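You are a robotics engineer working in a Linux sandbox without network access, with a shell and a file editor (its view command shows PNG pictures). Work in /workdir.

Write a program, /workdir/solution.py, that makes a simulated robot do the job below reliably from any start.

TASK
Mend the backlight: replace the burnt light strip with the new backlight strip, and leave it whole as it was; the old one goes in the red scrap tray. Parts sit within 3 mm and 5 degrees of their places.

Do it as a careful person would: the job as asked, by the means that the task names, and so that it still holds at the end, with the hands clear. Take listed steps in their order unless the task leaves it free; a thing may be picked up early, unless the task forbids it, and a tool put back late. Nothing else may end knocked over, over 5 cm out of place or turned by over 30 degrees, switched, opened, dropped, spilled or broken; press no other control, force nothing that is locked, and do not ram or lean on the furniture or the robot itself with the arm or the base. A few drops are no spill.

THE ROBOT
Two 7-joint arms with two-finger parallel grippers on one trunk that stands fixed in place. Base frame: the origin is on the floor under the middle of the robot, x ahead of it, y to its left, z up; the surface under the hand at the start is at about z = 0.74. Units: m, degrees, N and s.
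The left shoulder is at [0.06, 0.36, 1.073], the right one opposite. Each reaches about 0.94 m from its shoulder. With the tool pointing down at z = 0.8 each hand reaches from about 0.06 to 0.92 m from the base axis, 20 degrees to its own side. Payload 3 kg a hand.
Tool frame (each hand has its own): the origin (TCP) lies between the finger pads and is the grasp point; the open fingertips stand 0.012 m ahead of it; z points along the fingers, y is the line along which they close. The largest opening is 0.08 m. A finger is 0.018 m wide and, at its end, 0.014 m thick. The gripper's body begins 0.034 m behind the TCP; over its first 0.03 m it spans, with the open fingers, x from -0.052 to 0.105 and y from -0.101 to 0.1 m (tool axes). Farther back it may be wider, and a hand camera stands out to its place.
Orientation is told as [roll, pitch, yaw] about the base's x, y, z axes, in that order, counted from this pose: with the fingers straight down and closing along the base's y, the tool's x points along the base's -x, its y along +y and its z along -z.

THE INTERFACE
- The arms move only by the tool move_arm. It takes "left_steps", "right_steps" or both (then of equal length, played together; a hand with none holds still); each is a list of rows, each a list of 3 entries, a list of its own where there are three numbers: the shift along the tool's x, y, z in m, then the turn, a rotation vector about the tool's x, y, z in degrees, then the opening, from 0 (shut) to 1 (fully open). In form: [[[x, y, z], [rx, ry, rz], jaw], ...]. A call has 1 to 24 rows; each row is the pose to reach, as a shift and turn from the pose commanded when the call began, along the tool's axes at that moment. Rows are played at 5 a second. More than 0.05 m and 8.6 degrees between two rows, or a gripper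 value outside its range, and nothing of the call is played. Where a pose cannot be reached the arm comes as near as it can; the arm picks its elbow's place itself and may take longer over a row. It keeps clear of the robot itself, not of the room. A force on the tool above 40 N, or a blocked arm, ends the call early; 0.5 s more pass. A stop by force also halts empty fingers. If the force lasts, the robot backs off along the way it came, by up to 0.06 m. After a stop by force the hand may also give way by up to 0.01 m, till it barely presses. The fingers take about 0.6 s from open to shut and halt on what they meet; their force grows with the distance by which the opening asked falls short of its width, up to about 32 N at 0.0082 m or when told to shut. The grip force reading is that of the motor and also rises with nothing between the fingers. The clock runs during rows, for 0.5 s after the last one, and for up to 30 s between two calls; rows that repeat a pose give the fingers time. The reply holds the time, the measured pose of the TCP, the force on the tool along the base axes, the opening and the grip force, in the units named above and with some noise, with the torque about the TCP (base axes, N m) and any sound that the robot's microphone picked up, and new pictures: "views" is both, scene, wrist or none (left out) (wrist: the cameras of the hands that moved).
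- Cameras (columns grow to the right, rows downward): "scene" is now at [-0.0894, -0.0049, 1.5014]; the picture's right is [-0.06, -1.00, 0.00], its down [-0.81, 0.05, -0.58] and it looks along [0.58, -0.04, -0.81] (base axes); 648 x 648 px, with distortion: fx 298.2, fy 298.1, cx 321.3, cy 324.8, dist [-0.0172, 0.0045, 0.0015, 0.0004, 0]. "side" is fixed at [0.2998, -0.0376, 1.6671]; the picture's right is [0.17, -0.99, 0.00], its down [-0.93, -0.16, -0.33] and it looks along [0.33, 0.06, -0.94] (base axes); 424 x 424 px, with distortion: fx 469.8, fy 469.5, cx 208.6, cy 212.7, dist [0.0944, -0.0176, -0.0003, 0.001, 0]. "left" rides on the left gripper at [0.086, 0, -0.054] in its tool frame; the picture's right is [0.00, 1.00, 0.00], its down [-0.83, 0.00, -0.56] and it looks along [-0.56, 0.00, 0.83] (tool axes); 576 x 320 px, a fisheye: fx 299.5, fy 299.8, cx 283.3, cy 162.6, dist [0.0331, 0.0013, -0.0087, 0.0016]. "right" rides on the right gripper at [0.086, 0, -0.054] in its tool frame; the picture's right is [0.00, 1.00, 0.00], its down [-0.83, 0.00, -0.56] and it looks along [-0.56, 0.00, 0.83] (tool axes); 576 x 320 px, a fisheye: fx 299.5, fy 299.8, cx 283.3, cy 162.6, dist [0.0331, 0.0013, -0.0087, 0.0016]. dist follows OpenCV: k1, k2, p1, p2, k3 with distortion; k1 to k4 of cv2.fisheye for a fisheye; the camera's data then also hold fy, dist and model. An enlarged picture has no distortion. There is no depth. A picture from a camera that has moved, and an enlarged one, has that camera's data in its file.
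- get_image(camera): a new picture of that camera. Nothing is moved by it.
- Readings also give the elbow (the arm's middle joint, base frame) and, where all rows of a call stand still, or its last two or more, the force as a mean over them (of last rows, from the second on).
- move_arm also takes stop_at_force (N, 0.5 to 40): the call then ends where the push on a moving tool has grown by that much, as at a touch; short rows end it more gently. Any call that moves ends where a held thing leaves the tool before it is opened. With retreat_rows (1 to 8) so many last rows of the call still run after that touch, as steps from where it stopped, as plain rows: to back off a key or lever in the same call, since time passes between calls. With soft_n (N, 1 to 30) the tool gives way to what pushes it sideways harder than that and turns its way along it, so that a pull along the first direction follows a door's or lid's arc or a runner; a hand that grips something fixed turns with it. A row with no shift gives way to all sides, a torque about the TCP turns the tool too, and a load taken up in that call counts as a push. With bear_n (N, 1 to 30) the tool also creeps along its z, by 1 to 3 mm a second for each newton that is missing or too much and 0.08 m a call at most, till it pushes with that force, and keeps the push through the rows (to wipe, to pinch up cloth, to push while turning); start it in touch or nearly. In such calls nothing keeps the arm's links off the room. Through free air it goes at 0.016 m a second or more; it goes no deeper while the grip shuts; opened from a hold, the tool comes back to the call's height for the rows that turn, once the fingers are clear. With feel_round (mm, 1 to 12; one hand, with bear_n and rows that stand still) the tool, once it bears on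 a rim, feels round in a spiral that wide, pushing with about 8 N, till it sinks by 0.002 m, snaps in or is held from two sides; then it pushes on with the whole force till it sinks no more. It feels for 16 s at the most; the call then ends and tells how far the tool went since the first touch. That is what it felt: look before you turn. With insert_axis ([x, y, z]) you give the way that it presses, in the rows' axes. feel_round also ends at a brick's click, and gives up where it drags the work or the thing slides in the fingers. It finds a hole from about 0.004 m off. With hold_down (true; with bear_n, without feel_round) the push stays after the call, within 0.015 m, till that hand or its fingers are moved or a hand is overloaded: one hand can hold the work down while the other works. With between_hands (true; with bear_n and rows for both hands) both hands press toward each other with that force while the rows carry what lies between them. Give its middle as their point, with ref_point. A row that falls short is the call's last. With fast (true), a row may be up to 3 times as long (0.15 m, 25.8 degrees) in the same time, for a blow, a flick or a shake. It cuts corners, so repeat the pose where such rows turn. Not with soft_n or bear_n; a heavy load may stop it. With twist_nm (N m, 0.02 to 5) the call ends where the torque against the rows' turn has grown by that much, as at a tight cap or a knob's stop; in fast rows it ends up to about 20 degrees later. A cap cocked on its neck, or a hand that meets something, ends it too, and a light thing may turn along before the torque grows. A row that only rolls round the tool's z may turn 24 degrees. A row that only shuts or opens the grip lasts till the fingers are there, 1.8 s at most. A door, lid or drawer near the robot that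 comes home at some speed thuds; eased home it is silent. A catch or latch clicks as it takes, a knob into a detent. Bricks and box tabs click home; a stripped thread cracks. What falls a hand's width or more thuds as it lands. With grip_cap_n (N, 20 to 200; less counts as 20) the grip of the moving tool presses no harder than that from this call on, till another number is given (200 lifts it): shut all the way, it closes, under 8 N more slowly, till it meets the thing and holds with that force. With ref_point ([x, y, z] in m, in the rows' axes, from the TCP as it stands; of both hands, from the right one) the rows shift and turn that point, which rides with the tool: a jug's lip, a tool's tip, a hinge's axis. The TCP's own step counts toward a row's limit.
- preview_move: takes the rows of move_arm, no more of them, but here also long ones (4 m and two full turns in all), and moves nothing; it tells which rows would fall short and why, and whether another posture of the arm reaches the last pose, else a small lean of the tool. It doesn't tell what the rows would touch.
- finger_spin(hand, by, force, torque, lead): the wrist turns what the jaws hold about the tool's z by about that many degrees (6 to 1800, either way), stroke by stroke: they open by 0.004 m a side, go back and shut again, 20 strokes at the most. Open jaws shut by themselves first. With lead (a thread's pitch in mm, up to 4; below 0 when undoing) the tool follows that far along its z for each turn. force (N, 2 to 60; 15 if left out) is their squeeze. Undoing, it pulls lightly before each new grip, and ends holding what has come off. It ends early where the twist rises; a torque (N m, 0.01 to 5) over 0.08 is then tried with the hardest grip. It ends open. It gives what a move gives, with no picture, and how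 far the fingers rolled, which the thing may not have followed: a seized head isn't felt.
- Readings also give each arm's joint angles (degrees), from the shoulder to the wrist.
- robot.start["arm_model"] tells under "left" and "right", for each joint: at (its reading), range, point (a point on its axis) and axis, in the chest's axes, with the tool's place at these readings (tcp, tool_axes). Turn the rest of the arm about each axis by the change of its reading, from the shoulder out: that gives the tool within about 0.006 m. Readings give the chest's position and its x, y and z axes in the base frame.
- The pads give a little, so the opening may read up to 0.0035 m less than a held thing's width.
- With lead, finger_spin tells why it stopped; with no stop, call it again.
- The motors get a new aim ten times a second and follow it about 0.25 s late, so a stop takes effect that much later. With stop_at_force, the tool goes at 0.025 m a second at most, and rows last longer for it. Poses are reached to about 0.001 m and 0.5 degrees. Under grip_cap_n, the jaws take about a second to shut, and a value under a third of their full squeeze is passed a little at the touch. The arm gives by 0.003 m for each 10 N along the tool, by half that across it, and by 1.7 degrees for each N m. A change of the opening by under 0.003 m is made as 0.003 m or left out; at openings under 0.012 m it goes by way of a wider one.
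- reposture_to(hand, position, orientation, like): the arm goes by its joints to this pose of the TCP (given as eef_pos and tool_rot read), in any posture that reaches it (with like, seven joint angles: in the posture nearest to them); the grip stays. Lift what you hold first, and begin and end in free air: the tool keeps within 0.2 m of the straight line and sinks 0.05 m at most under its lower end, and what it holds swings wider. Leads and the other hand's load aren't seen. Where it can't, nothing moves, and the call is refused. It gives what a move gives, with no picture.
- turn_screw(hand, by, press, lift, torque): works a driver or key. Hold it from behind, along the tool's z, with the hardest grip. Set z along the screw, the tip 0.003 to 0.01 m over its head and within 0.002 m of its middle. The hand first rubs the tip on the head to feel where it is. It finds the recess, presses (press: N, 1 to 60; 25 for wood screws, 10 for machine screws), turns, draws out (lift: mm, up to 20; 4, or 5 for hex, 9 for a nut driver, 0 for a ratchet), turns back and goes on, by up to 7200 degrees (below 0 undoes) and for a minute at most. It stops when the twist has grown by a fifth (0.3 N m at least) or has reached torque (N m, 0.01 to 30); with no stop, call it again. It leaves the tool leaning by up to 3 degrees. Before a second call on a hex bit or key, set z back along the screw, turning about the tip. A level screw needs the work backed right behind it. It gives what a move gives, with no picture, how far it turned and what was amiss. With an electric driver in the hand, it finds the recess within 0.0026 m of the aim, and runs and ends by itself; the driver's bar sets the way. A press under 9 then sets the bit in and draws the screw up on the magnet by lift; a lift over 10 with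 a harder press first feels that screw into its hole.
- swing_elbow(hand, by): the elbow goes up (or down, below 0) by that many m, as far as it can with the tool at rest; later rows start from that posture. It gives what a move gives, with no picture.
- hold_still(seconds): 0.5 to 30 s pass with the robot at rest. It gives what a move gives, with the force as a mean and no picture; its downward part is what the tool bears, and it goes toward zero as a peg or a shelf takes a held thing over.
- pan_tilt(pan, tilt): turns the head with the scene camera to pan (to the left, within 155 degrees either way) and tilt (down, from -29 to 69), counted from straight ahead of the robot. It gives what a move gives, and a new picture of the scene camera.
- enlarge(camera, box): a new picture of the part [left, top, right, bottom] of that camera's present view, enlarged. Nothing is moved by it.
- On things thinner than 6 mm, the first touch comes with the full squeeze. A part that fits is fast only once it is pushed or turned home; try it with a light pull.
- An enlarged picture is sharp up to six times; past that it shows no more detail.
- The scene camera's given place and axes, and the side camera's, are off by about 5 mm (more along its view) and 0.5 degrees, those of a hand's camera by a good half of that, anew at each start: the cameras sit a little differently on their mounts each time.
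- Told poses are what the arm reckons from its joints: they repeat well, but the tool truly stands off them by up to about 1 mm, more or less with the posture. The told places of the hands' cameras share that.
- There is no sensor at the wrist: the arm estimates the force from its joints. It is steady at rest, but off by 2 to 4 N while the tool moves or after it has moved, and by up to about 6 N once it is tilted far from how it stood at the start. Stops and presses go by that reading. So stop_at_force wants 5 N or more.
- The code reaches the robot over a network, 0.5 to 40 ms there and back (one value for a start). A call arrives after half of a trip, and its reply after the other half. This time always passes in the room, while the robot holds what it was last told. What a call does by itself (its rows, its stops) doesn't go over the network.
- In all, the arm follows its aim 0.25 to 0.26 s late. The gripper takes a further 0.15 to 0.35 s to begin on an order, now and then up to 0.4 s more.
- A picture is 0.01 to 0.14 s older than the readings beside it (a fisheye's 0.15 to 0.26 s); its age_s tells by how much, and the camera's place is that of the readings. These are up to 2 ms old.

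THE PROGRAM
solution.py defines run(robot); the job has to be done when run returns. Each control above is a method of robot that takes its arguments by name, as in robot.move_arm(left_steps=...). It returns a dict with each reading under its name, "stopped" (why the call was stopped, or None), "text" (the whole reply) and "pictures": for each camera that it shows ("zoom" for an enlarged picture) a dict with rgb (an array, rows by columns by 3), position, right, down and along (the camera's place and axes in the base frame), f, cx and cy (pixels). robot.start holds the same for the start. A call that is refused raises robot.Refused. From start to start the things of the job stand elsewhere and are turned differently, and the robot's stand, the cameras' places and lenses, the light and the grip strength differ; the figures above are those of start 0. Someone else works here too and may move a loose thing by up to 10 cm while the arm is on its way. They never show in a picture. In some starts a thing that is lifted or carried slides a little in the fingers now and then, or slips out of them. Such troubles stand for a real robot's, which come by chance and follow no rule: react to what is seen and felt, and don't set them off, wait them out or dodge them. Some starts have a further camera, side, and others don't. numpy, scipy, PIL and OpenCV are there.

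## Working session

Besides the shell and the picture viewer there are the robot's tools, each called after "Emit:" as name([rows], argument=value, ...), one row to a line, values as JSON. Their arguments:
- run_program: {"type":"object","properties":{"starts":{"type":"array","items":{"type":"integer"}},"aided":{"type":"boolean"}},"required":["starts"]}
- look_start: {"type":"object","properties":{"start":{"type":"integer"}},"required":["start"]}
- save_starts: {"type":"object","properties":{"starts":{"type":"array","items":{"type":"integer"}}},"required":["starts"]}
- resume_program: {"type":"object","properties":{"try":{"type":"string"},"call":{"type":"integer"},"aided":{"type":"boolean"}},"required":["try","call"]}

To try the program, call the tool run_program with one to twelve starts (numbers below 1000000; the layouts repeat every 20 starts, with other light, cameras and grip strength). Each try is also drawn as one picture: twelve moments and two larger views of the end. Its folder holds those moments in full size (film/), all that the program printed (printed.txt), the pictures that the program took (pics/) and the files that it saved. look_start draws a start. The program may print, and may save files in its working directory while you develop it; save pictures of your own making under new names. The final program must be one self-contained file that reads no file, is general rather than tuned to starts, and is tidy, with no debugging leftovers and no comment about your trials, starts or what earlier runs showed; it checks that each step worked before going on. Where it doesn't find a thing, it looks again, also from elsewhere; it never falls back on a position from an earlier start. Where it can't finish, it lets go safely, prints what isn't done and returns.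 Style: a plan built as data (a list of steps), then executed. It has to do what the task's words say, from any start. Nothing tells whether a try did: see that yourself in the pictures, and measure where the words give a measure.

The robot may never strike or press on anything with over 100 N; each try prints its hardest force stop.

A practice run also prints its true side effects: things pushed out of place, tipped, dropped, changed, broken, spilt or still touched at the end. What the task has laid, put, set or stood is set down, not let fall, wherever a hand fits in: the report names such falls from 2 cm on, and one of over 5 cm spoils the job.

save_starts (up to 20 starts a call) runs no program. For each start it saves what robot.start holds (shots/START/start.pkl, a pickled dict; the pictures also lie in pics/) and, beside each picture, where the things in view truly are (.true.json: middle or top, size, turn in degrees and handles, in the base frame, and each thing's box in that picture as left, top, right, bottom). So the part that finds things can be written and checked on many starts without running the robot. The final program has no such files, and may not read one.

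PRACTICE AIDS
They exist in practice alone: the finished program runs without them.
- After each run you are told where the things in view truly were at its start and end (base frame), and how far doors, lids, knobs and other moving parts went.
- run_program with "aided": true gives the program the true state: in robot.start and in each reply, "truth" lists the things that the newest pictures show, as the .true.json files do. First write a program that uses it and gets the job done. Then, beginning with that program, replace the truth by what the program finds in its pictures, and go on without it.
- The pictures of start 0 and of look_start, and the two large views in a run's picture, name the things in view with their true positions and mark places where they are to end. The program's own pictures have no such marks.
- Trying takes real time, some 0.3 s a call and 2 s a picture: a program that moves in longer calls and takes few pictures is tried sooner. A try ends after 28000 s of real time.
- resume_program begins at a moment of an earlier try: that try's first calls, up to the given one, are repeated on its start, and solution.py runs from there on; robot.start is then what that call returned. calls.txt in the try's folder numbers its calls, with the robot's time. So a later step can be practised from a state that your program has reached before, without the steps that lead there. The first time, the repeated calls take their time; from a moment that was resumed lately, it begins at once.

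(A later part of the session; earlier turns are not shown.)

```bash
cd /workdir && cat src/f_arm.py dev/z_debug.py
```

```text
# ---------------------------------------------------------------- the arms

class Trouble(Exception):
    """A step did not go as it should."""


class Link:
    """The robot, with its latest readings."""

    def __init__(self, robot):
        self.robot, self.readings, self.sounds = robot, robot.start, ''
        self.arms = Arm(self, 'left'), Arm(self, 'right')

    def call(self, control, **arguments):
        reply = getattr(self.robot, control)(**arguments)
        self.readings = {**self.readings, **reply}
        self.sounds += ''.join(line for line in reply['text'].splitlines() if line.startswith('heard'))
        return reply

    def lose_aims(self):
        """After a stop, the poses commanded are the measured ones."""
        for arm in self.arms:
            arm.aim, arm.samples = arm.pose, 1


class Arm:
    """One arm. aim is the pose last commanded, round which the tool sticks and slips a little."""

    def __init__(self, link, side):
        self.link, self.side = link, side
        self.out = 1 if side == 'left' else -1
        self.model = link.robot.start['arm_model'][side]
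        self.shoulder = np.add(self.model['point'][0], link.readings['chest position'])
        self.aim, self.samples = self.pose, 1
        self.opening = min(self.width, 0.08)
        self.fix, self.board = np.eye(4), None
        self.part = None

    def reading(self, name):
        return self.link.readings[f'{self.side}_{name}']

    @property
    def pose(self):
        return frame(*self.reading('eef_pos'), *self.reading('tool_rot')[::-1]) @ DOWN

    @property
    def width(self):
        return self.reading('gripper_width')

    @property
    def push(self):
        """The upward force on the tool."""
        return self.reading('wrist_force')[2]

    def move(self, goal, speed=0.2, rest=0, bump=False, **options):
        """Go straight to a pose. Gives the reply; its 'stopped' is set only by a touch that was asked for."""
        while True:
            way = gap(self.aim, goal)
            count = int(np.ceil(max(norm(way[:3]) * 5 / speed, norm(way[3:]) / (8 * DEG), 0.5)))
            played = min(count, 24 - rest)
            shares = [k / count for k in range(1, played + 1)] + [1] * (rest if played == count else 0)
            rows = [[(way[:3] * share).tolist(), (way[3:] * share / DEG).tolist(), self.opening / 0.08] for share in shares]
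            reply = self.link.call('move_arm', **{f'{self.side}_steps': rows}, **options)
            stopped = reply['stopped']
            if stopped and 'stop_at_force' in options and 'the force on the tool' in stopped:
                share = gap(self.aim, self.pose)[:3] @ way[:3] / (way[:3] @ way[:3])
                self.aim, self.samples = self.aim @ nudge(way * share), min(self.samples, 3)
                return reply
            if stopped or 'out of reach' in reply['text']:
                self.link.lose_aims()
                if bump and 'passed its limit' in str(stopped):
                    return reply
                raise Trouble(stopped or f'the {self.side} arm cannot reach')
            self.aim = self.aim @ nudge(way * played / count)
            if played == count:
                return reply

    def glide(self, goal, speed=0.2, rest=0):
        """Move through free air, where the tool's reading also tells where the aim truly lies."""
        self.move(goal, speed, rest)
        self.samples = min(self.samples + 1, 10)
        self.aim = self.aim @ nudge(gap(self.aim, self.pose) / self.samples)

    def rise_to(self, height, speed=0.2):
        if self.aim[2, 3] < height:
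            self.glide(raised(self.aim, height - self.aim[2, 3]), speed)

    def travel(self, goal, height):
        """Go to a pose with the empty hand, crossing at this height or over it."""
        self.rise_to(height)
        if goal[2, 3] < height:
            self.glide(raised(goal, height - goal[2, 3]))
        self.glide(goal)

    def touch(self, goal, force=5, speed=0.008):
        """Feel the way to a pose; tells whether something was met."""
        return bool(self.move(goal, speed, stop_at_force=force)['stopped'])

    def set_jaws(self, opening):
        self.opening = opening
        for _ in range(3):
            if not self.move(self.aim, rest=1, bump=True)['stopped']:
                break

    def look(self):
        """A picture from the hand's camera, once the hand is at rest."""
        self.link.call('hold_still', seconds=0.6)
        return View(self.link.call('get_image', camera=self.side)['pictures'][self.side], self.fix)

    def fingers(self):
        """The fingers, as something that hides what is behind them."""
        half = self.width / MM / 2
        boxes = [box(10, *sorted((side * (half - 1), side * (half + 17))), -12, 13) for side in (-1, 1)]
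        boxes += [box(12, *sorted((side * (half + 3), side * (half + 45))), -50, -8) for side in (-1, 1)]
        return Shape(boxes), self.pose

    def links(self, angles):
        """The tool's pose and the places of the joints at these joint angles."""
        pose, joints = frame(*self.link.readings['chest position']), []
        for axis, point, turn in zip(self.model['axis'], self.model['point'], np.subtract(angles, self.model['at'])):
            joints.append(apply(pose, point))
            pose = pose @ frame(*point) @ nudge(np.r_[0, 0, 0, np.multiply(axis, turn * DEG)]) @ inv(frame(*point))
        tool = frame(*self.model['tcp'])
        tool[:3, :3] = np.transpose(self.model['tool_axes'])
        return pose @ tool, joints

    def elbow_out_angles(self, goal):
        """Joint angles that reach a pose with the elbow swung 40 degrees away from the other arm."""
        def misses(angles):
            tool, joints = self.links(angles)
            reach, elbow = joints[5] - joints[1], joints[3] - joints[1]
            left = np.cross([0, 0, 1], reach)
            swing = np.arctan2(self.out * elbow @ left, elbow @ np.cross(reach / norm(reach), left))
            return np.r_[gap(tool, goal) * [1000, 1000, 1000, 300, 300, 300], 0.2 * (swing / DEG - 40)]

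        low, high = np.transpose(self.model['range'])
        low[1] = 0
        start = [-10, 35, 40, 120, -35, 45, 20 + 0.9 * self.out * yaw_of(goal @ DOWN)]
        return least_squares(misses, start, bounds=(low + 4, high - 4)).x

    def swing(self, goal):
        """Go to a pose well above the work with the elbow out, which leaves room for the other arm."""
        orientation = Rotation.from_matrix((goal @ DOWN)[:3, :3]).as_euler('xyz', degrees=True)
        for _ in range(2):
            try:
                reply = self.link.call('reposture_to', hand=self.side, position=goal[:3, 3].tolist(),
                                       orientation=orientation.tolist(), like=self.elbow_out_angles(goal).tolist())
            except self.link.robot.Refused:
                self.glide(goal)
                continue
            if reply['stopped']:
                self.link.lose_aims()
                raise Trouble(reply['stopped'])
            self.aim, self.samples = goal, 10
            return


# ======================= practice instrumentation (not part of the final program) =======================
import pickle, re, traceback, functools
def log(*a):
    with open('log.txt','a') as f: print(*a,file=f)
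def sh(g): return '['+' '.join(f'{v:.1f}' for v in g[:3]*1e3)+' | '+' '.join(f'{v:.2f}' for v in g[3:]/DEG)+']'
DBG={'n':0,'truth':[],'job':None,'seen':{},'fits':0}
TN={'right rim bar':'short','left rim bar':'short','near rim bar':'long','far rim bar':'long','diffuser':'diffuser','left support pin':'pin','right support pin':'pin','burnt strip':'burnt','new strip':'new back','pan':'backlight pan','tray':'red scrap'}
def true_of(name,pose):
    ts=[t for t in DBG['truth'] if TN[name] in t['name']]
    if not ts: return None
    return min(ts,key=lambda t:0 if pose is None else norm(np.array(t['centre'][:2])-pose[:2,3]))
def tr(name,pose):
    t=true_of(name,pose)
    if not t or t.get('old'): return ''
    return f"T({(t['centre'][0]-pose[0,3])*1e3:.0f},{(t['centre'][1]-pose[1,3])*1e3:.0f},{(t['foot_top_z'][0]-pose[2,3])*1e3:.0f} yaw {(t['yaw']-yaw_of(pose))%180-90:.0f} tilt {t['tilt']})"
_call=Link.call
def call(self,control,**a):
    DBG['n']+=1
    try: r=_call(self,control,**a)
    except self.robot.Refused as e: log('  REFUSED',control,a.get('hand'),a.get('position'),e); raise
    if r.get('truth'):
        names={t['name'] for t in r['truth']}
        DBG['truth']=r['truth']+[dict(t,old=True) for t in (DBG['truth'] or self.robot.start.get('truth') or []) if t['name'] not in names]
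        for t in r['truth']:
            if any(k in t['name'] for k in ('pan','red scrap','leaflet','cloth')):
                v=np.array(t['centre']); o=DBG['seen'].get(t['name'])
                if o is not None and norm(v-o)>0.0045: log('  ## MOVED',t['name'],np.round((v-o)*1e3),t.get('yaw'))
                DBG['seen'][t['name']]=v
    ex=[l for l in r['text'].split('\n') if not l.startswith(('left_','right_','clock','chest','head ')) and 'joints allow' not in l and 'stops so far' not in l and 'picture' not in l]
    ex=' | '.join(ex)
    if ex and control in('move_arm','reposture_to') and ('heard' in ex or 'as much as was asked' not in ex): log(f"  #{DBG['n']} t={r['clock']}",ex[:260])
    with open('trace.txt','a') as f:
        g=self.readings; print(DBG['n'],g['clock'],control,*[(s[0],g[s+'_eef_pos'],g[s+'_tool_rot'],g[s+'_wrist_force'],g[s+'_gripper_width']) for s in ('left','right')],ex[:400],file=f)
    return r
Link.call=call
_fit=fit
def fit(view,group,guess,spread,blockers):
    pose,s=_fit(view,group,guess,spread,blockers); fit.last=getattr(fit,'last',None); DBG['last']=(gap(guess,pose),s,len(fit.last.points),pose); DBG['fits']+=1
    if not hasattr(view,'png'): view.png=cv2.imencode('.png',view.rgb.astype(np.uint8))[1]
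    with open('fits.pkl','ab') as f: pickle.dump(dict(n=DBG['n'],png=view.png,told=view.told,pose=view.pose,focal=view.focal,centre=view.centre,model=view.model,dist=view.dist,group=[(dict(s.__dict__),p) for s,p in group],guess=guess,spread=spread,blockers=[(dict(boxes=s.boxes),p) for s,p in blockers],result=pose,support=s,truth=DBG['truth']),f)
    return pose,s
def wrap(name,after=None,before=None):
    f=getattr(Job,name)
    @functools.wraps(f)
    def g(self,*a,**k):
        if before: before(self,*a)
        r=f(self,*a,**k)
        if after: after(self,r,*a)
        return r
    setattr(Job,name,g)
def lastfit(n): g,s,c,p=DBG['last']; return f"#{DBG['n']} f{DBG['fits']-1} {sh(g)} s={s:.2f}/{c} {tr(n,p)}"
wrap('fit_pan',lambda j,r,arm,*a:log('  pan',arm.side[0],lastfit('pan')))
wrap('fit_part',lambda j,r,p,*a:log('  held' if p.in_hand is not None else '  part',lastfit(p.name),f'w={p.arm.width*1e3:.1f}'))
wrap('calibrate_camera',lambda j,r,arm:log('  fix',sh(gap(np.eye(4),arm.fix)),'pan',np.round(j.pan[:3,3],4)))
wrap('carry_out',before=lambda j,a,s:log(f"== {a.__name__} {getattr(s,'name',getattr(s,'side',''))} #{DBG['n']} t={j.link.readings['clock']}"))
wrap('let_go',before=lambda j,p:log(f"  let go z={(j.place_of(p)[2,3]-j.board)*1e3:.1f}"))
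_pull=Job.pull_off
def pull(self,part):
    arm=part.arm; h=self.other(arm); f0=arm.push; z0=arm.pose[2,3]; rec=[]; mv=arm.move
    def move(*a,**k):
        rec.append((round(f0-arm.push),round(h.push),round(float(arm.pose[2,3]-z0)*1e3,1))); return mv(*a,**k)
    arm.move=move
    try: _pull(self,part)
    finally: del arm.move; log('  PULL',part.name,'max',max([r[0] for r in rec]+[0]),'last',rec[-2:],'n',len(rec))
Job.pull_off=pull
def mark(self,tag,part=None,goal=None):
    log(' ',tag,*([sh(gap(goal,self.place_of(part))),f'F={part.arm.push:.0f}'] if part else [f"#{DBG['n']}"]))
Job.mark=mark
if not hasattr(Job,'search'):
    def search(self,name,arm,near):
        self.link.call('get_image',camera='scene'); t=true_of(name,near)
        if t is None and name=='pan': t=dict(true_of('diffuser',None),foot_top_z=[.748,.789])
        if t is None or near is not None and norm(np.array(t['centre'][:2])-near[:2,3])>.15:
            arm.travel(frame(*(near if near is not None else self.pan@frame(0,.25))[:2,3],.95)@DOWN,.85); arm.look(); t=true_of(name,near)
        if t is None: raise Trouble('not found '+name)
        log('  NOTE' if near is not None else '  SEARCH',name,t['centre'],t['yaw'],t['tilt'],t['foot_top_z'],None if near is None else np.round(near[:3,3],3))
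        yaw=t['yaw']+90+(90 if name=='tray' else 0)
        if name!='new strip':
            ref=yaw_of(near) if near is not None else 90 if name=='tray' else 0
            yaw=ref if 'pin' in name else (yaw-ref+90)%180-90+ref
        return frame(*t['centre'][:2],t['foot_top_z'][0],yaw)
    Job.search=search
if not hasattr(Job,'burnt_row'):
    def burnt_row(self):
        r=int(round((true_of('burnt strip',None)['centre'][0]-self.pan[0,3])/.055)*55); log('  ROW',r); return r
    Job.burnt_row=burnt_row
_run=run
def run(robot):
    try: _run(robot); log('END')
    except Exception: log('CRASH',traceback.format_exc()[-900:])
```

```bash
cd /workdir && cat src/g_job.py
```

```text
# ---------------------------------------------------------------- the parts

@dataclass
class Kind:
    """What parts of one kind have in common. Lengths in m."""
    shape: Shape
    width: float            # between the fingers
    opening: float          # of the fingers on their way to it
    entry: float            # how high over its seat it first meets the pan
    snaps: bool             # whether it is a push fit
    viewpoint: np.ndarray   # the tool's pose for a close look, in the axes of its grip
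    play: np.ndarray        # how far it may sit off its usual place in the fingers
    pecks: list             # shifts along its x and y, in mm, to try when it misses its seat


ACROSS = [(0, 0), (0, 0), (0.9, 0), (-0.9, 0), (1.8, 0), (-1.8, 0)]
AROUND = [(0, 0), (0, 1.2), (0, -1.2), (1.2, 0), (-1.2, 0), (0, 2.4), (0, -2.4)]
LONG = Kind(LONG_BAR, 0.012, 0.024, 0.009, True, frame(0.075, 0, -0.06), spread_of(0.5, 2, 0.3, 1.5, 0.5, roll=0.2), ACROSS)
SHORT = Kind(SHORT_BAR, 0.012, 0.024, 0.009, True, frame(0.02, 0, -0.05), LONG.play, ACROSS)
SHEET = Kind(DIFFUSER, 0.004, 0.024, 0.014, False, frame(-0.04, 0, -0.06), spread_of(0.5, 1, 0.3, 0.3, 0.5, roll=0.5), AROUND)
PIN_CAP = Kind(CAP, 0.0125, 0.026, 0.0065, True, frame(0, 0, -0.05), spread_of(0.3, 1.5, 0.1, 0.3, 0.01, roll=0.2), AROUND)
LIGHT = Kind(STRIP, 0.0165, 0.030, 0.008, False, frame(0.02, 0, -0.05), spread_of(0.5, 1.5, 1.5, 1.5, 0.5, roll=0.5), AROUND)


@dataclass(eq=False)
class Part:
    name: str
    kind: Kind
    arm: Arm                    # the arm that handles it
    grip: np.ndarray            # the tool's pose in the part's axes
    seat: np.ndarray            # its pose in the pan's axes
    park: np.ndarray = None     # where it waits, in the axes of the pan as first found
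    hold: tuple = None          # where the other hand holds the pan down meanwhile: x, y, z
    offset: float = 0.0         # how far from its grip it is pulled off, to leave room for that hand
    pose: np.ndarray = None     # where it lies; None while it is seated
    in_hand: np.ndarray = None  # its pose in the tool's axes while it is carried


def grip_for(arm, x, y, z):
    """A grip across a part's x, with the camera on the arm's own side. y counts toward that side."""
    return frame(x, y * arm.out, z, -90 * arm.out) @ DOWN


# ---------------------------------------------------------------- the job

CARRY = 0.049               # a carried part's foot over the board: just clear of the closed pan
CLEAR = 0.085               # an empty hand over the board


class Job:
    def __init__(self, robot):
        self.link = Link(robot)
        self.left, self.right = left, right = self.link.arms
        self.pan = self.bench = None
        self.bars = [
            Part('right rim bar', SHORT, right, grip_for(right, 0, 0, 0.0127), frame(0, -0.15125, 0.0313, -90),
                 frame(-0.125, -0.39), (0, 0.005, 0.0285)),
            Part('left rim bar', SHORT, left, grip_for(left, 0, 0, 0.0127), frame(0, 0.15125, 0.0313, 90),
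                 frame(-0.144, 0.09), (0, -0.005, 0.0285)),
            Part('near rim bar', LONG, right, grip_for(right, 0, 0, 0.0127), frame(-0.09125, 0, 0.0313),
                 frame(-0.144, -0.14), (-0.04, 0.065, 0.0285), 0.065),
            Part('far rim bar', LONG, right, grip_for(right, 0, 0, 0.0127), frame(0.09125, 0, 0.0313),
                 frame(-0.182, -0.03), (0.03, 0.065, 0.0285), 0.065)]
        self.diffuser = Part('diffuser', SHEET, right, grip_for(right, -0.0895, 0, 0.0152), frame(z=0.027), frame(0.04, -0.34))
        self.caps = [Part('left support pin', PIN_CAP, left, grip_for(left, 0, 0, 0.013), None, frame(-0.182, 0.16)),
                     Part('right support pin', PIN_CAP, right, grip_for(right, 0, 0, 0.013), None, frame(-0.098, -0.23))]
        self.burnt = Part('burnt strip', LIGHT, left, grip_for(left, 0, 0.026, 0.0085), None)
        self.new = Part('new strip', LIGHT, left, self.burnt.grip, None)
        self.parts = self.bars + [self.diffuser] + self.caps + [self.burnt, self.new]
        self.row = None

    # ---- what stands where

    @property
    def board(self):
        return self.bench[2, 3]

    def other(self, arm):
        return self.right if arm is self.left else self.left

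    def seated(self, part):
        return part.pose is None and part.in_hand is None and part.seat is not None

    def place_of(self, part):
        if part.in_hand is not None:
            return part.arm.pose @ part.in_hand
        return self.pan @ part.seat if self.seated(part) else part.pose

    def pan_group(self):
        """The pan with the seated bars and pins, whose edges tell where it is."""
        group = [(PAN, np.eye(4))] + [(part.kind.shape, part.seat) for part in self.bars if self.seated(part)]
        if not self.seated(self.diffuser):
            group += [(CAP, frame(x * MM, y * MM, 0.011)) for x in ROWS if x != self.row for y in PINS]
        return group

    def blockers(self, arm, *but):
        placed = [(part.kind.shape, self.place_of(part)) for part in self.parts if part not in but]
        return [arm.fingers()] + [(shape, pose) for shape, pose in placed if pose is not None]

    def fit_pan(self, arm, view, spread):
        pose, support = fit(view, self.pan_group(), self.pan, spread, self.blockers(arm, *filter(self.seated, self.bars)))
        if support > 0.7:
            self.pan = level(pose, arm.board)
        return support > 0.7

    def fit_part(self, part, view, spread):
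        blockers = self.blockers(part.arm, part) + [(PAN, self.pan)]
        return fit(view, [(part.kind.shape, np.eye(4))], self.place_of(part), spread, blockers)

    def over_pan(self, arm, x, y, z, turn=90):
        """A tool pose in the pan's axes. y counts toward the arm's side; turn brings the camera round to that side."""
        return self.pan @ frame(x, y * arm.out, z, -turn * arm.out) @ DOWN

    def go_home(self, arm):
        home = self.bench @ frame(-0.02, 0.32 * arm.out, 0.17, -90 * arm.out) @ DOWN
        if norm(gap(arm.aim, home)) > 0.02:
            arm.travel(home, self.board + CLEAR)
            arm.swing(home)

    def take_turn(self, arm):
        """Send the other arm away, and measure the pan with this one."""
        self.go_home(self.other(arm))
        self.pan, self.bench = level(self.pan, arm.board), level(self.bench, arm.board)
        for _ in range(3):
            x, y, turn = (-0.025, 0.065, 45) if self.seated(self.diffuser) else (0, 0.11, 90)
            arm.travel(self.over_pan(arm, x, y, 0.125, turn), self.board + CLEAR)
            if self.fit_pan(arm, arm.look(), spread_of(3, 3, 0.2, 0.03, 1.2)):
                return
            self.pan = self.search('pan', arm, self.pan)
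        raise Trouble('the pan is not to be seen')

    # ---- getting ready

    def find_pan(self, _):
        for arm in (self.left, self.right):
            arm.opening = 0
            arm.glide(frame(0.45, 0.45 * arm.out, 1.0) @ DOWN)
        self.pan = self.bench = self.search('pan', self.right, None)

    def calibrate_camera(self, arm):
        """Feel how high the closed pan is, then learn the camera's true place from three views of it."""
        self.go_home(self.other(arm))
        arm.opening = 0
        arm.travel(self.over_pan(arm, -0.02, 0.07, 0.06, 0), self.board + CLEAR)
        if not arm.touch(raised(arm.aim, -0.04), 6):
            raise Trouble('the diffuser is not to be felt')
        self.pan = raised(self.pan, arm.pose[2, 3] - 0.0408 - self.pan[2, 3])
        arm.fix, views, fingers = np.eye(4), [], {}
        for x, y, turn in ((-0.04, 0.05, 0), (0, 0.11, 90), (0.03, 0.07, 175)):
            arm.travel(self.over_pan(arm, x, y, 0.15, turn), self.board + CLEAR)
            views.append(arm.look())
            fingers[views[-1]] = [arm.fingers()]
        group = [(bar.kind.shape, bar.seat) for bar in self.bars]
        self.pan = level(fit(views[1], group, self.pan, spread_of(8, 8, 3, 0.1, 2), fingers[views[1]])[0], self.pan[2, 3])
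        arm.fix, self.pan = calibrate(views, fingers.get, group, self.pan)
        self.pan = self.bench = level(self.pan)
        arm.board = self.board
        self.take_turn(arm)

    def find_burnt_strip(self, _):
        self.take_turn(self.left)
        self.row = x = self.burnt_row()
        self.burnt.seat = frame(x * MM, 0, 0.009)
        for cap, y, lens in zip(self.caps, PINS, (-52, 104)):
            cap.seat, cap.hold = frame(x * MM, y * MM, 0.011), (x * MM, lens * MM, 0.0155)

    # ---- handling one part

    def grip_on(self, part):
        return part.grip @ frame(part.offset if self.seated(part) else 0)

    def close_on(self, part):
        """Come down on a part that is under the open hand, and grip it."""
        arm, grip = part.arm, self.place_of(part) @ self.grip_on(part)
        arm.glide(raised(grip, 0.022))
        if arm.touch(grip, 10, 0.025) and arm.pose[2, 3] > grip[2, 3] + 0.003:
            raise Trouble(f'something is in the way of gripping the {part.name}')
        arm.set_jaws(0)
        if abs(arm.width - part.kind.width) > 0.002:
            raise Trouble(f'the {part.name} is not between the fingers')

    def take_along(self, part, gripped_at):
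        """From now on the gripped part rides with the hand."""
        arm, grip = part.arm, self.grip_on(part)
        x, _, z = gap(self.place_of(part) @ grip, gripped_at)[:3]
        part.in_hand, part.pose, arm.part = inv(grip @ frame(x, 0, z)), None, part

    def rest_on_pan(self, arm, x, y, z):
        """Touch the pan with shut fingers, leaning toward the shoulder for reach. Gives the push read in free air."""
        spot = self.pan @ frame(x, y, z + 0.0128)
        away = (spot[:3, 3] - arm.shoulder) * [1, 1, 0]
        lean = np.cross(away / norm(away), [0, 0, 1]) * np.interp(norm(away), [0.6, 0.8], [7, 12]) * DEG
        goal = frame(*spot[:3, 3]) @ nudge(np.r_[0, 0, 0, lean]) @ frame(yaw=yaw_of(spot) - 90 * arm.out) @ DOWN
        arm.opening = 0
        arm.swing(frame(0, 0.06 * arm.out, 0.08) @ goal)
        arm.glide(raised(goal, 0.03))
        arm.glide(raised(goal, 0.006), 0.06, rest=2)
        free = arm.push
        if not arm.touch(raised(goal, -0.006), 6):
            raise Trouble('there is nothing to hold down')
        return free

    def pull_off(self, part):
        """Pull a gripped push fit off the pan, while the other hand holds that down as hard as it needs."""
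        arm, helper = part.arm, self.other(part.arm)
        unloaded = self.rest_on_pan(helper, *part.hold)
        gripped_at, start, free = arm.pose, arm.pose[2, 3], arm.push
        self.link.sounds = ''
        for _ in range(45):
            rise, pull, press = arm.pose[2, 3] - start, free - arm.push, helper.push - unloaded
            if 'pop' in self.link.sounds or rise > 0.008 and pull < 3:
                self.take_along(part, gripped_at)
                helper.move(raised(helper.pose, 0.02), 0.05, bump=True)
                return self.go_home(helper)
            if rise > 0.018:
                break
            if press < 8 or rise > 0.0015 and press < min(2 * pull + 6, 32):
                helper.move(raised(helper.aim, -0.001), 0.01, rest=2, bump=True)
            else:
                arm.move(raised(arm.aim, 0.001), 0.005, rest=1, bump=True)
        arm.move(raised(arm.aim, start - arm.aim[2, 3]), 0.015)
        raise Trouble(f'the {part.name} does not come off')

    def check_hold(self, part, view):
        """Measure how a carried part sits in the fingers."""
        if part.arm.width < part.kind.width - 0.002:
            raise Trouble(f'the {part.name} has left the fingers')
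        pose, support = self.fit_part(part, view, part.kind.play)
        if part.kind is PIN_CAP:
            return support > 0.5 and norm(gap(self.place_of(part), pose)[:3]) < 2.2 * MM
        if support > 0.5:
            part.in_hand = inv(part.arm.pose) @ pose
        return support > 0.5

    def bring(self, part, pose, speed=0.1):
        part.arm.glide(pose @ inv(part.in_hand), speed)

    def carry(self, part, goal):
        """Lift a part just clear of the pan and bring it over its goal."""
        sag = 0.15 * abs(part.in_hand[0, 3]) if part in self.bars else 0
        height = self.board + CARRY + sag
        here = part.arm.aim @ part.in_hand
        if here[2, 3] < height - 0.002:
            part.arm.glide(raised(part.arm.aim, height - here[2, 3]), 0.05)
            self.check_hold(part, part.arm.look())
        self.bring(part, raised(goal, height - goal[2, 3]))

    def let_go(self, part):
        arm = part.arm
        part.pose, part.in_hand, arm.part = self.place_of(part), None, None
        arm.set_jaws(part.kind.opening)
        arm.glide(raised(arm.aim, 0.03), 0.08)

    def lay(self, part, goal):
        """Set a carried part down at a pose."""
        arm = part.arm
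        self.carry(part, goal)
        self.check_hold(part, arm.look())
        self.bring(part, raised(goal, 0.012), 0.06)
        arm.touch(raised(goal, -0.005) @ inv(part.in_hand))
        self.let_go(part)
        part.pose = level(part.pose, goal[2, 3])

    def pick_up(self, part):
        """Find a loose part, and grip it."""
        arm = part.arm
        arm.opening = part.kind.opening
        for _ in range(4):
            part.pose = self.search(part.name, arm, part.pose) if part.pose is None else part.pose
            part.pose = level(part.pose, self.board) if part.park is not None and part.pose[2, 3] < self.board + 0.003 else part.pose
            arm.travel(part.pose @ part.grip @ part.kind.viewpoint, self.board + CLEAR)
            pose, support = self.fit_part(part, arm.look(), spread_of(3, 3, 0.1 if part.kind is PIN_CAP else 0.4, 0.1, 1.5 if part.kind is not PIN_CAP else 0.01))
            if support > 0.5:
                part.pose = level(pose)
                self.close_on(part)
                return self.take_along(part, arm.pose)
            part.pose = self.search(part.name, arm, part.pose)
        raise Trouble(f'the {part.name} is not to be seen')

    def push_home(self, part):
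        """Press a push fit on till it snaps; tells whether it did."""
        arm = part.arm
        free = arm.push
        for _ in range(14):
            if 'snap' in self.link.sounds or arm.push - free > (16 if part.kind is PIN_CAP else 38):
                break
            if arm.move(raised(arm.aim, -0.0015), 0.008, rest=1, bump=True)['stopped']:
                break
        return 'snap' in self.link.sounds

    def seat_part(self, part):
        """Bring a carried part into its seat."""
        arm, kind = part.arm, part.kind
        aside = frame(0.014 * np.sign((inv(part.seat) @ [0, 0, 0, 1])[0])) if part in self.bars else np.eye(4)
        for x, y in kind.pecks:
            self.carry(part, self.pan @ part.seat @ aside)
            view = arm.look()
            self.check_hold(part, view)
            if not self.fit_pan(arm, view, spread_of(1, 1, 0.2, 0.03, 0.3)):
                raise Trouble('the pan is not where it was')
            goal = self.pan @ part.seat @ frame(x * MM, y * MM)
            self.bring(part, raised(goal, max(kind.entry + 0.007, self.place_of(part)[2, 3] - goal[2, 3] - 0.02)), 0.05)
            self.bring(part, raised(goal, kind.entry + 0.002), 0.015)
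            self.mark('above', part, goal)
            self.link.sounds = ''
            arm.touch(raised(goal, -0.003) @ inv(part.in_hand), 6, 0.007)
            self.mark('touch', part, goal)
            height = (self.place_of(part) @ part.grip)[2, 3] - (goal @ part.grip)[2, 3]
            if 'snap' in self.link.sounds or height < kind.entry - 0.0025 and (not kind.snaps or self.push_home(part)):
                self.mark('home', part, goal)
                arm.move(raised(arm.aim, arm.pose[2, 3] - arm.aim[2, 3]), 0.02, bump=True)
                self.let_go(part)
                part.pose = None
                return
        raise Trouble(f'the {part.name} does not go into its seat')

    # ---- the steps

    def take_out(self, part):
        arm = part.arm
        if self.seated(part):
            self.take_turn(arm)
            arm.opening = part.kind.opening
            above = raised(self.place_of(part) @ self.grip_on(part), 0.08)
            arm.swing(above) if part.kind.snaps else arm.travel(above, self.board + CLEAR)
            self.close_on(part)
            self.pull_off(part) if part.kind.snaps else self.take_along(part, arm.pose)
        else:
            self.pick_up(part)

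    def set_aside(self, part):
        self.take_out(part)
        self.lay(part, self.bench @ part.park)

    def scrap(self, part):
        tray = self.search('tray', part.arm, None)
        self.take_out(part)
        self.lay(part, raised(tray, 0.004))
        self.new.seat, self.new.pose = part.seat, self.search('new strip', part.arm, None)

    def put_in(self, part):
        self.take_turn(part.arm)
        self.pick_up(part)
        self.seat_part(part)

    def recover(self):
        for arm in (self.left, self.right):
            part = arm.part
            if part and arm.width > part.kind.width - 0.002:
                self.lay(part, self.bench @ (part.park if part.park is not None else frame(-0.03, 0.225, 0.01, 90)))
            elif part:
                part.pose, part.in_hand, arm.part = level(self.place_of(part), self.board), None, None
                arm.opening = 0.024
                arm.travel(part.pose @ part.grip @ frame(0.03, 0, -0.16), self.board + CLEAR)
                arm.look()
                part.pose = self.search(part.name, arm, part.pose)
            elif arm.width > 0.002:
                arm.set_jaws(0.028)
            arm.rise_to(self.board + CLEAR, 0.1)

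    def plan(self):
        return ([(self.find_pan, None), (self.calibrate_camera, self.left), (self.calibrate_camera, self.right)]
                + [(self.set_aside, part) for part in self.bars + [self.diffuser]]
                + [(self.find_burnt_strip, None)]
                + [(self.set_aside, cap) for cap in self.caps]
                + [(self.scrap, self.burnt)]
                + [(self.put_in, part) for part in [self.new] + self.caps[::-1] + [self.diffuser] + self.bars[::-1]])

    def carry_out(self, action, subject):
        for attempt in range(3):
            try:
                return action(subject)
            except Trouble as trouble:
                self.mark(f'TROUBLE {trouble}')
                self.recover()
        raise Trouble('gave up')


def run(robot):
    job = Job(robot)
    try:
        for action, subject in job.plan():
            job.carry_out(action, subject)
        job.take_turn(job.right)
        job.go_home(job.right)
    except Trouble as trouble:
        print('Not finished:', trouble)
```

```bash
cd /workdir; cat lg.py; ls dev; ls runs | tail -20; nproc
```

```text
"""lg.py RUN [starts] : one short line per step"""
import sys,glob,re
run=int(sys.argv[1]); ds=[d for d in sorted(glob.glob(f'runs/{run:03d}_*')) if len(sys.argv)<3 or d.split('start')[1] in sys.argv[2:]]
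for d in ds:
    print('#####',d); out=''
    for l in open(d+'/log.txt'):
        l=l.rstrip()
        if l.startswith('=='):
            w=l.split(); out+=' | '+{'set_aside':'-','put_in':'+'}.get(w[1],w[1][:5]+' ')+''.join(x[0] for x in w[2:-2])
        elif m:=re.search(r'PULL.*max (\d+) last.*\((-?\d+), (-?\d+), (-?[\d.]+)\), \(',l): out+=f' {m[1]}/{m[3]}N'
        elif m:=re.match(r'  touch \[(\S+) (\S+) (\S+)',l): out+=f' t{m[3]}'
        elif 'TROUBLE' in l or 'MOVED' in l or 'CRASH' in l or 'REFUSED' in l or 'ROW' in l or 'NOTE' in l: out+=' <'+re.sub(' +',' ',l.strip().replace('TROUBLE ','').replace('the ',''))[:70]+' '+''.join(re.findall(r'#\d+$',l)[:len(l)>80])+'>'
        elif m:=re.search(r'(#\d+).*heard: (?!pop|snap)([^|]*)',l): out+=f' <{m[1]} {m[2][:40]}>'
        elif m:=re.search(r'(#\d+).*\((\w)\w+ hand\).*passed its',l): out+=f' <{m[1]} 40N{m[2]}>'
        elif m:=re.search(r'(#\d+).*(left the tool|out of reach)',l): out+=f' <{m[1]} {m[2]}>'
        elif l=='END': out+=' END'
    print(out)
fv.py
geo1.py
mkx.py
t1.py
t2.py
t3.py
t4.py
t5.py
t6.py
t7.py
t8.py
t9.py
t9b.py
z_debug.py
014_start6
015_start14
015_start2
016_start14
016_start2
017_start6
018_start6
019_start6
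020_start6
021_start6
022_start1
022_start14
022_start3
022_start7
023_start1
023_start12
023_start14
023_start3
023_start7
023_start9
2
```

```bash
cd /workdir && cat dev/fv.py; python lg.py 23; cat runs/023_start3/log.txt | tail -60
```

```text
"""fv.py run f1 f2 ... : overlay of logged fits"""
import sys,glob,pickle,numpy as np,cv2
sys.path.insert(0,'/workdir/dev')
G={}
exec(''.join(open(f).read() for f in sorted(glob.glob('/workdir/src/*.py'))),G); globals().update(G)
def rundir(run):
    r,_,st=str(run).partition(':'); return glob.glob(f'/workdir/runs/{int(r):03d}_start{st or chr(42)}')[0]
def fits(run):
    out=[]
    with open(rundir(run)+'/fits.pkl','rb') as f:
        while True:
            try: out.append(pickle.load(f))
            except EOFError: return out
def view_of(d):
    v=View.__new__(View); v.rgb=cv2.imdecode(d['png'],1).astype(np.float32)
    for k in('told','pose','focal','centre','model','dist'): setattr(v,k,d[k])
    return v
def group_of(d): return [(Shape(**s),p) for s,p in d['group']]
def blockers_of(d): return [(Shape(**s),p) for s,p in d['blockers']]
def overlay(v,items,box=None,scale=2,gain=1.0):
    im=np.clip(255*(v.rgb/255)**(1/gain),0,255).astype(np.uint8)
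    if box is None: box=(0,0,im.shape[1],im.shape[0])
    im=cv2.resize(im[box[1]:box[3],box[0]:box[2]],None,fx=scale,fy=scale,interpolation=cv2.INTER_CUBIC)
    for group,pose,bl in items:
        e=Edges(v,group,pose,bl); px=e.runs[:,4].copy(); e.match(1.5); ok=(e.weights>0.4)&(abs(e.misses(pose))<1)
        for p,o in zip(px,ok):
            q=((p-box[:2]+.5)*scale-.5)*16
            cv2.circle(im,(int(q[0]),int(q[1])),24,(0,255,0) if o else (255,0,0),-1,cv2.LINE_AA,4)
    return im
def sheet(ims,cols):
    h=max(i.shape[0] for i in ims); w=max(i.shape[1] for i in ims); rows=-(-len(ims)//cols)
    S=np.zeros((rows*h,cols*w,3),np.uint8)
    for k,i in enumerate(ims): S[k//cols*h:k//cols*h+i.shape[0],k%cols*w:k%cols*w+i.shape[1]]=i
    cv2.imwrite('/workdir/v/a.png',S[...,::-1])
def sh(g): return '['+' '.join(f'{v:.1f}' for v in g[:3]*1e3)+' | '+' '.join(f'{v:.2f}' for v in g[3:]/DEG)+']'
if __name__=='__main__':
    F=fits(sys.argv[1]); ims=[]; box=None; scale=1.2; cols=2; gain=1
    for a in sys.argv[2:]:
        if '=' in a: exec(a); continue
        ds=[F[int(k)] for k in a.split('+')]
        im=overlay(view_of(ds[0]),[(group_of(d),d['result'],blockers_of(d)) for d in ds],box,scale,gain)
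        cv2.putText(im,a,(4,16),0,.5,(255,255,0),1); ims.append(im)
    sheet(ims,cols)
##### runs/023_start1
 | find_  | calib l | calib r | -rrb 12/12N <#70 left the tool> <stopped in row 2 (right hand): held thing left tool; commanded pose is #70> <right rim bar is not to be seen #90 > <right rim bar is not to be seen #107 > END
##### runs/023_start12
 | find_  | calib l | calib r | -rrb 11/9N | -lrb 14/12N | -nrb 15/11N | -frb 16/26N | -d | find_  <ROW 0 > | -lsp 7/15N | -rsp 4/13N | scrap bs | +ns t-0.3 | +rsp t2.2 | +lsp t3.8 | +d t0.3 | +frb t1.0 | +nrb <something is in way of gripping near rim bar #495 > <something is in way of gripping near rim bar #508 > t5.5 | +lrb <something is in way of gripping left rim bar #550 > <something is in way of gripping left rim bar #563 > <something is in way of gripping left rim bar #575 > END
##### runs/023_start14
 | find_  | calib l | calib r | -rrb 6/11N | -lrb 14/12N | -nrb 9/16N | -frb 14/11N | -d | find_  <ROW 0 > | -lsp 6/11N | -rsp 2/12N | scrap bs | +ns t-0.2 | +rsp t4.6 t4.3 t1.2 | +lsp t5.0 t4.0 t4.1 t2.2 | +d t-0.1 | +frb t-0.2 | +nrb t2.8 | +lrb t5.5 | +rrb t1.4 END
##### runs/023_start3
 | find_  | calib l | calib r | -rrb 3/12N | -lrb 10/11N | -nrb <#150 40Nl> 19/15N | -frb <#190 40Nl> 8/11N | -d | find_  <ROW 0 > | -lsp 6/21N | -rsp 6/9N | scrap bs | +ns t-0.1 | +rsp t3.5 | +lsp t4.7 t4.6 t4.5 t4.5 t4.6 t2.7 | +d t11.8 t14.5 <pan is not where it was #517 > t-0.0 | +frb t-0.0 | +nrb t3.2 | +lrb t10.6 t10.2 t10.4 t9.0 t9.8 t9.8 <left rim bar does not go into its seat #677 > t9.5 t10.2 t9.4 t10.3 t9.6 t9.4 <left rim bar does not go into its seat #753 > t10.0 t10.2 t9.9 t9.6 t10.7 t10.9 <left rim bar does not go into its seat #830 > END
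##### runs/023_start7
 | find_  | calib l | calib r | -rrb 20/32N | -lrb 12/10N | -nrb 16/11N <#166 40Nr> <#167 40Nr> <stopped in row 1 (right hand): force on tool passed its limit at 40 N  #167> | -frb 10/10N | -d <#240 40Nr> | find_  <ROW 0 > | -lsp 8/11N | -rsp 4/15N | scrap bs | +ns t-0.3 | +rsp t4.9 t4.9 t2.5 | +lsp t4.2 t3.8 t4.0 t4.0 t3.7 t3.6 t3.8 t1.7 | +d t-0.3 | +frb t0.6 | +nrb t3.0 | +lrb t1.7 | +rrb t2.5 END
##### runs/023_start9
 | find_  | calib l | calib r | -rrb 16/10N | -lrb <#104 40Nr> 10/10N | -nrb 21/30N | -frb <#197 40Nl> 14/10N | -d | find_  <ROW 0 > | -lsp 8/10N | -rsp 4/16N <#316 40Nr> | scrap bs | +ns t-0.2 | +rsp t4.9 t4.8 t2.4 | +lsp t3.4 | +d t-0.4 | +frb t0.9 | +nrb t2.9 | +lrb t9.8 t8.8 t9.9 t9.0 t9.7 t8.7 <left rim bar does not go into its seat #602 > t1.2 | +rrb t2.1 END
  held #723 f123 [-0.0 0.1 -0.4 | 0.22 -0.00 -0.04] s=0.81/26 T(0,-0,-2 yaw -90 tilt 1) w=11.6
  pan l #723 f124 [-0.1 0.3 0.2 | -0.01 -0.00 0.07] s=0.96/50 T(0,4,0 yaw 0 tilt 0)
  above [-0.5 0.1 10.6 | 0.20 -0.21 -0.23] F=1
  touch [-0.3 -0.0 9.4 | 0.50 -0.30 -0.03] F=1
  held #729 f125 [-0.1 -0.1 0.4 | 0.40 -0.00 -0.06] s=0.92/26 T(0,1,-1 yaw -90 tilt 0) w=11.6
  held #732 f126 [0.3 0.1 1.1 | -0.44 0.01 0.07] s=0.73/26 T(1,-0,-3 yaw -90 tilt 1) w=11.6
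  pan l #732 f127 [-0.0 -0.2 0.0 | -0.01 -0.00 -0.06] s=0.91/54 T(0,4,0 yaw 0 tilt 0)
  above [0.3 -0.0 11.0 | -0.04 0.00 0.13] F=1
  touch [0.1 -0.2 10.3 | 0.16 0.00 0.03] F=2
  held #738 f128 [-0.5 -0.1 -0.4 | 0.43 -0.02 0.05] s=0.89/27 T(1,1,-2 yaw -90 tilt 1) w=11.6
  held #741 f129 [-0.0 0.3 -0.9 | 0.27 -0.00 -0.01] s=0.88/26 T(1,0,-2 yaw -90 tilt 1) w=11.6
  pan l #741 f130 [-1.5 -0.3 -0.0 | -0.00 -0.00 -0.01] s=0.92/51 T(2,5,0 yaw 0 tilt 0)
  above [-0.5 -0.2 10.8 | 0.16 0.08 0.08] F=1
  touch [-0.6 -0.0 9.6 | 0.46 0.08 0.08] F=2
  held #747 f131 [0.3 -0.1 0.5 | 0.43 0.01 -0.01] s=0.92/26 T(1,-0,-2 yaw -90 tilt 1) w=11.6
  held #750 f132 [0.0 -0.1 -0.5 | 0.20 -0.00 -0.04] s=0.92/26 T(1,1,-2 yaw -90 tilt 1) w=11.6
  pan l #750 f133 [1.6 0.2 -0.1 | -0.00 0.00 -0.07] s=0.85/54 T(0,5,0 yaw 0 tilt 0)
  above [0.4 -0.1 11.3 | 0.09 -0.31 0.12] F=0
  touch [-0.4 -0.1 9.4 | 0.19 0.19 -0.11] F=0
  TROUBLE the left rim bar does not go into its seat #753
  held #756 f134 [-0.1 0.2 0.5 | 0.52 -0.00 -0.04] s=0.93/27 T(1,1,-1 yaw -89 tilt 0) w=11.6
  held #759 f135 [0.0 -0.9 0.1 | -0.04 0.00 0.04] s=0.92/26 T(-0,1,-2 yaw 90 tilt 1) w=11.6
  let go z=2.5
  pan l #769 f136 [-0.1 -0.0 -0.5 | 0.00 -0.01 -0.14] s=0.91/170 T(0,5,1 yaw 1 tilt 0)
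  part #773 f137 [-0.4 -1.1 -0.0 | 0.02 0.00 0.11] s=0.71/58 T(0,2,1 yaw -89 tilt 0) w=27.5
  held #779 f138 [-0.2 0.6 1.4 | 0.84 -0.01 -0.06] s=0.96/26 T(1,1,-0 yaw 90 tilt 0) w=11.6
  held #782 f139 [-0.2 1.5 0.2 | 0.29 -0.01 -0.02] s=0.89/27 T(1,0,-2 yaw -90 tilt 1) w=11.6
  pan l #782 f140 [-0.0 -0.1 0.5 | -0.01 -0.00 0.22] s=1.00/52 T(0,5,0 yaw 0 tilt 0)
  above [-0.9 -0.2 11.5 | 0.03 -0.11 -0.20] F=1
  touch [-0.8 0.0 10.0 | 0.53 -0.11 -0.10] F=0
  held #788 f141 [0.5 -0.2 0.1 | 0.34 0.02 -0.13] s=0.92/26 T(0,1,-1 yaw -89 tilt 1) w=11.6
  held #791 f142 [-0.4 0.1 -0.4 | 0.31 -0.01 0.03] s=0.88/26 T(1,1,-1 yaw -89 tilt 1) w=11.6
  pan l #791 f143 [0.2 -0.1 -0.1 | -0.01 -0.00 -0.06] s=0.92/52 T(0,5,0 yaw 0 tilt 0)
  above [-0.5 0.1 10.8 | 0.27 0.09 -0.15] F=2
  touch [-0.5 -0.0 10.2 | 0.47 0.09 -0.15] F=2
  held #797 f144 [-0.0 0.2 0.2 | 0.29 -0.00 0.01] s=0.88/26 T(1,-0,-1 yaw -89 tilt 1) w=11.6
  held #800 f145 [0.0 -0.6 -0.4 | 0.31 0.00 -0.07] s=0.85/26 T(0,0,-2 yaw -89 tilt 1) w=11.6
  pan l #800 f146 [-0.0 0.2 -0.0 | -0.01 -0.00 0.06] s=1.00/50 T(0,5,0 yaw 0 tilt 0)
  above [-0.1 -0.1 11.2 | 0.07 0.09 0.12] F=2
  touch [-0.8 0.2 9.9 | 0.17 0.09 0.02] F=0
  held #806 f147 [0.1 1.0 0.5 | 0.44 0.00 0.01] s=1.00/26 T(1,0,-1 yaw -90 tilt 0) w=11.6
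  held #809 f148 [0.1 -0.1 -0.3 | 0.33 0.00 0.01] s=0.88/26 T(1,0,-2 yaw -90 tilt 1) w=11.6
  pan l #809 f149 [-0.2 0.1 -0.1 | -0.00 -0.00 -0.04] s=0.81/53 T(0,5,0 yaw 0 tilt 0)
  above [-0.4 -0.0 10.7 | -0.16 0.19 0.07] F=1
  touch [-0.4 -0.1 9.6 | 0.24 0.19 0.07] F=1
  held #815 f150 [0.0 -0.2 -0.0 | 0.48 0.00 -0.01] s=0.92/26 T(0,1,-1 yaw -90 tilt 1) w=11.6
  held #818 f151 [-0.2 0.4 -0.3 | 0.25 -0.01 -0.00] s=0.93/28 T(1,1,-2 yaw -90 tilt 1) w=11.6
  pan l #818 f152 [0.0 -0.3 0.1 | -0.01 -0.00 0.05] s=0.81/53 T(0,5,0 yaw 0 tilt 0)
  above [-0.3 -0.7 11.6 | -0.13 -0.22 -0.07] F=2
  touch [-0.2 -0.5 10.7 | 0.17 -0.22 -0.17] F=1
  held #824 f153 [0.3 0.1 -0.1 | 0.45 0.01 0.02] s=0.92/26 T(1,1,-2 yaw -89 tilt 1) w=11.6
  held #827 f154 [0.1 -0.0 -0.0 | 0.26 0.00 -0.08] s=0.92/26 T(1,-0,-2 yaw -89 tilt 2) w=11.6
  pan l #827 f155 [0.1 0.3 -0.2 | -0.00 -0.00 -0.15] s=0.98/54 T(0,5,1 yaw 1 tilt 0)
  above [-0.2 -0.0 11.4 | 0.07 -0.01 0.02] F=2
  touch [-0.4 -0.0 10.9 | 0.07 -0.01 -0.08] F=0
  TROUBLE the left rim bar does not go into its seat #830
  held #833 f156 [0.2 0.0 0.5 | 0.21 0.01 -0.03] s=0.89/27 T(1,1,-2 yaw -89 tilt 1) w=11.6
  held #836 f157 [-0.5 -1.7 0.4 | -0.64 -0.01 0.23] s=0.92/26 T(-0,1,-3 yaw 90 tilt 2) w=11.6
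  let go z=2.6
END
```

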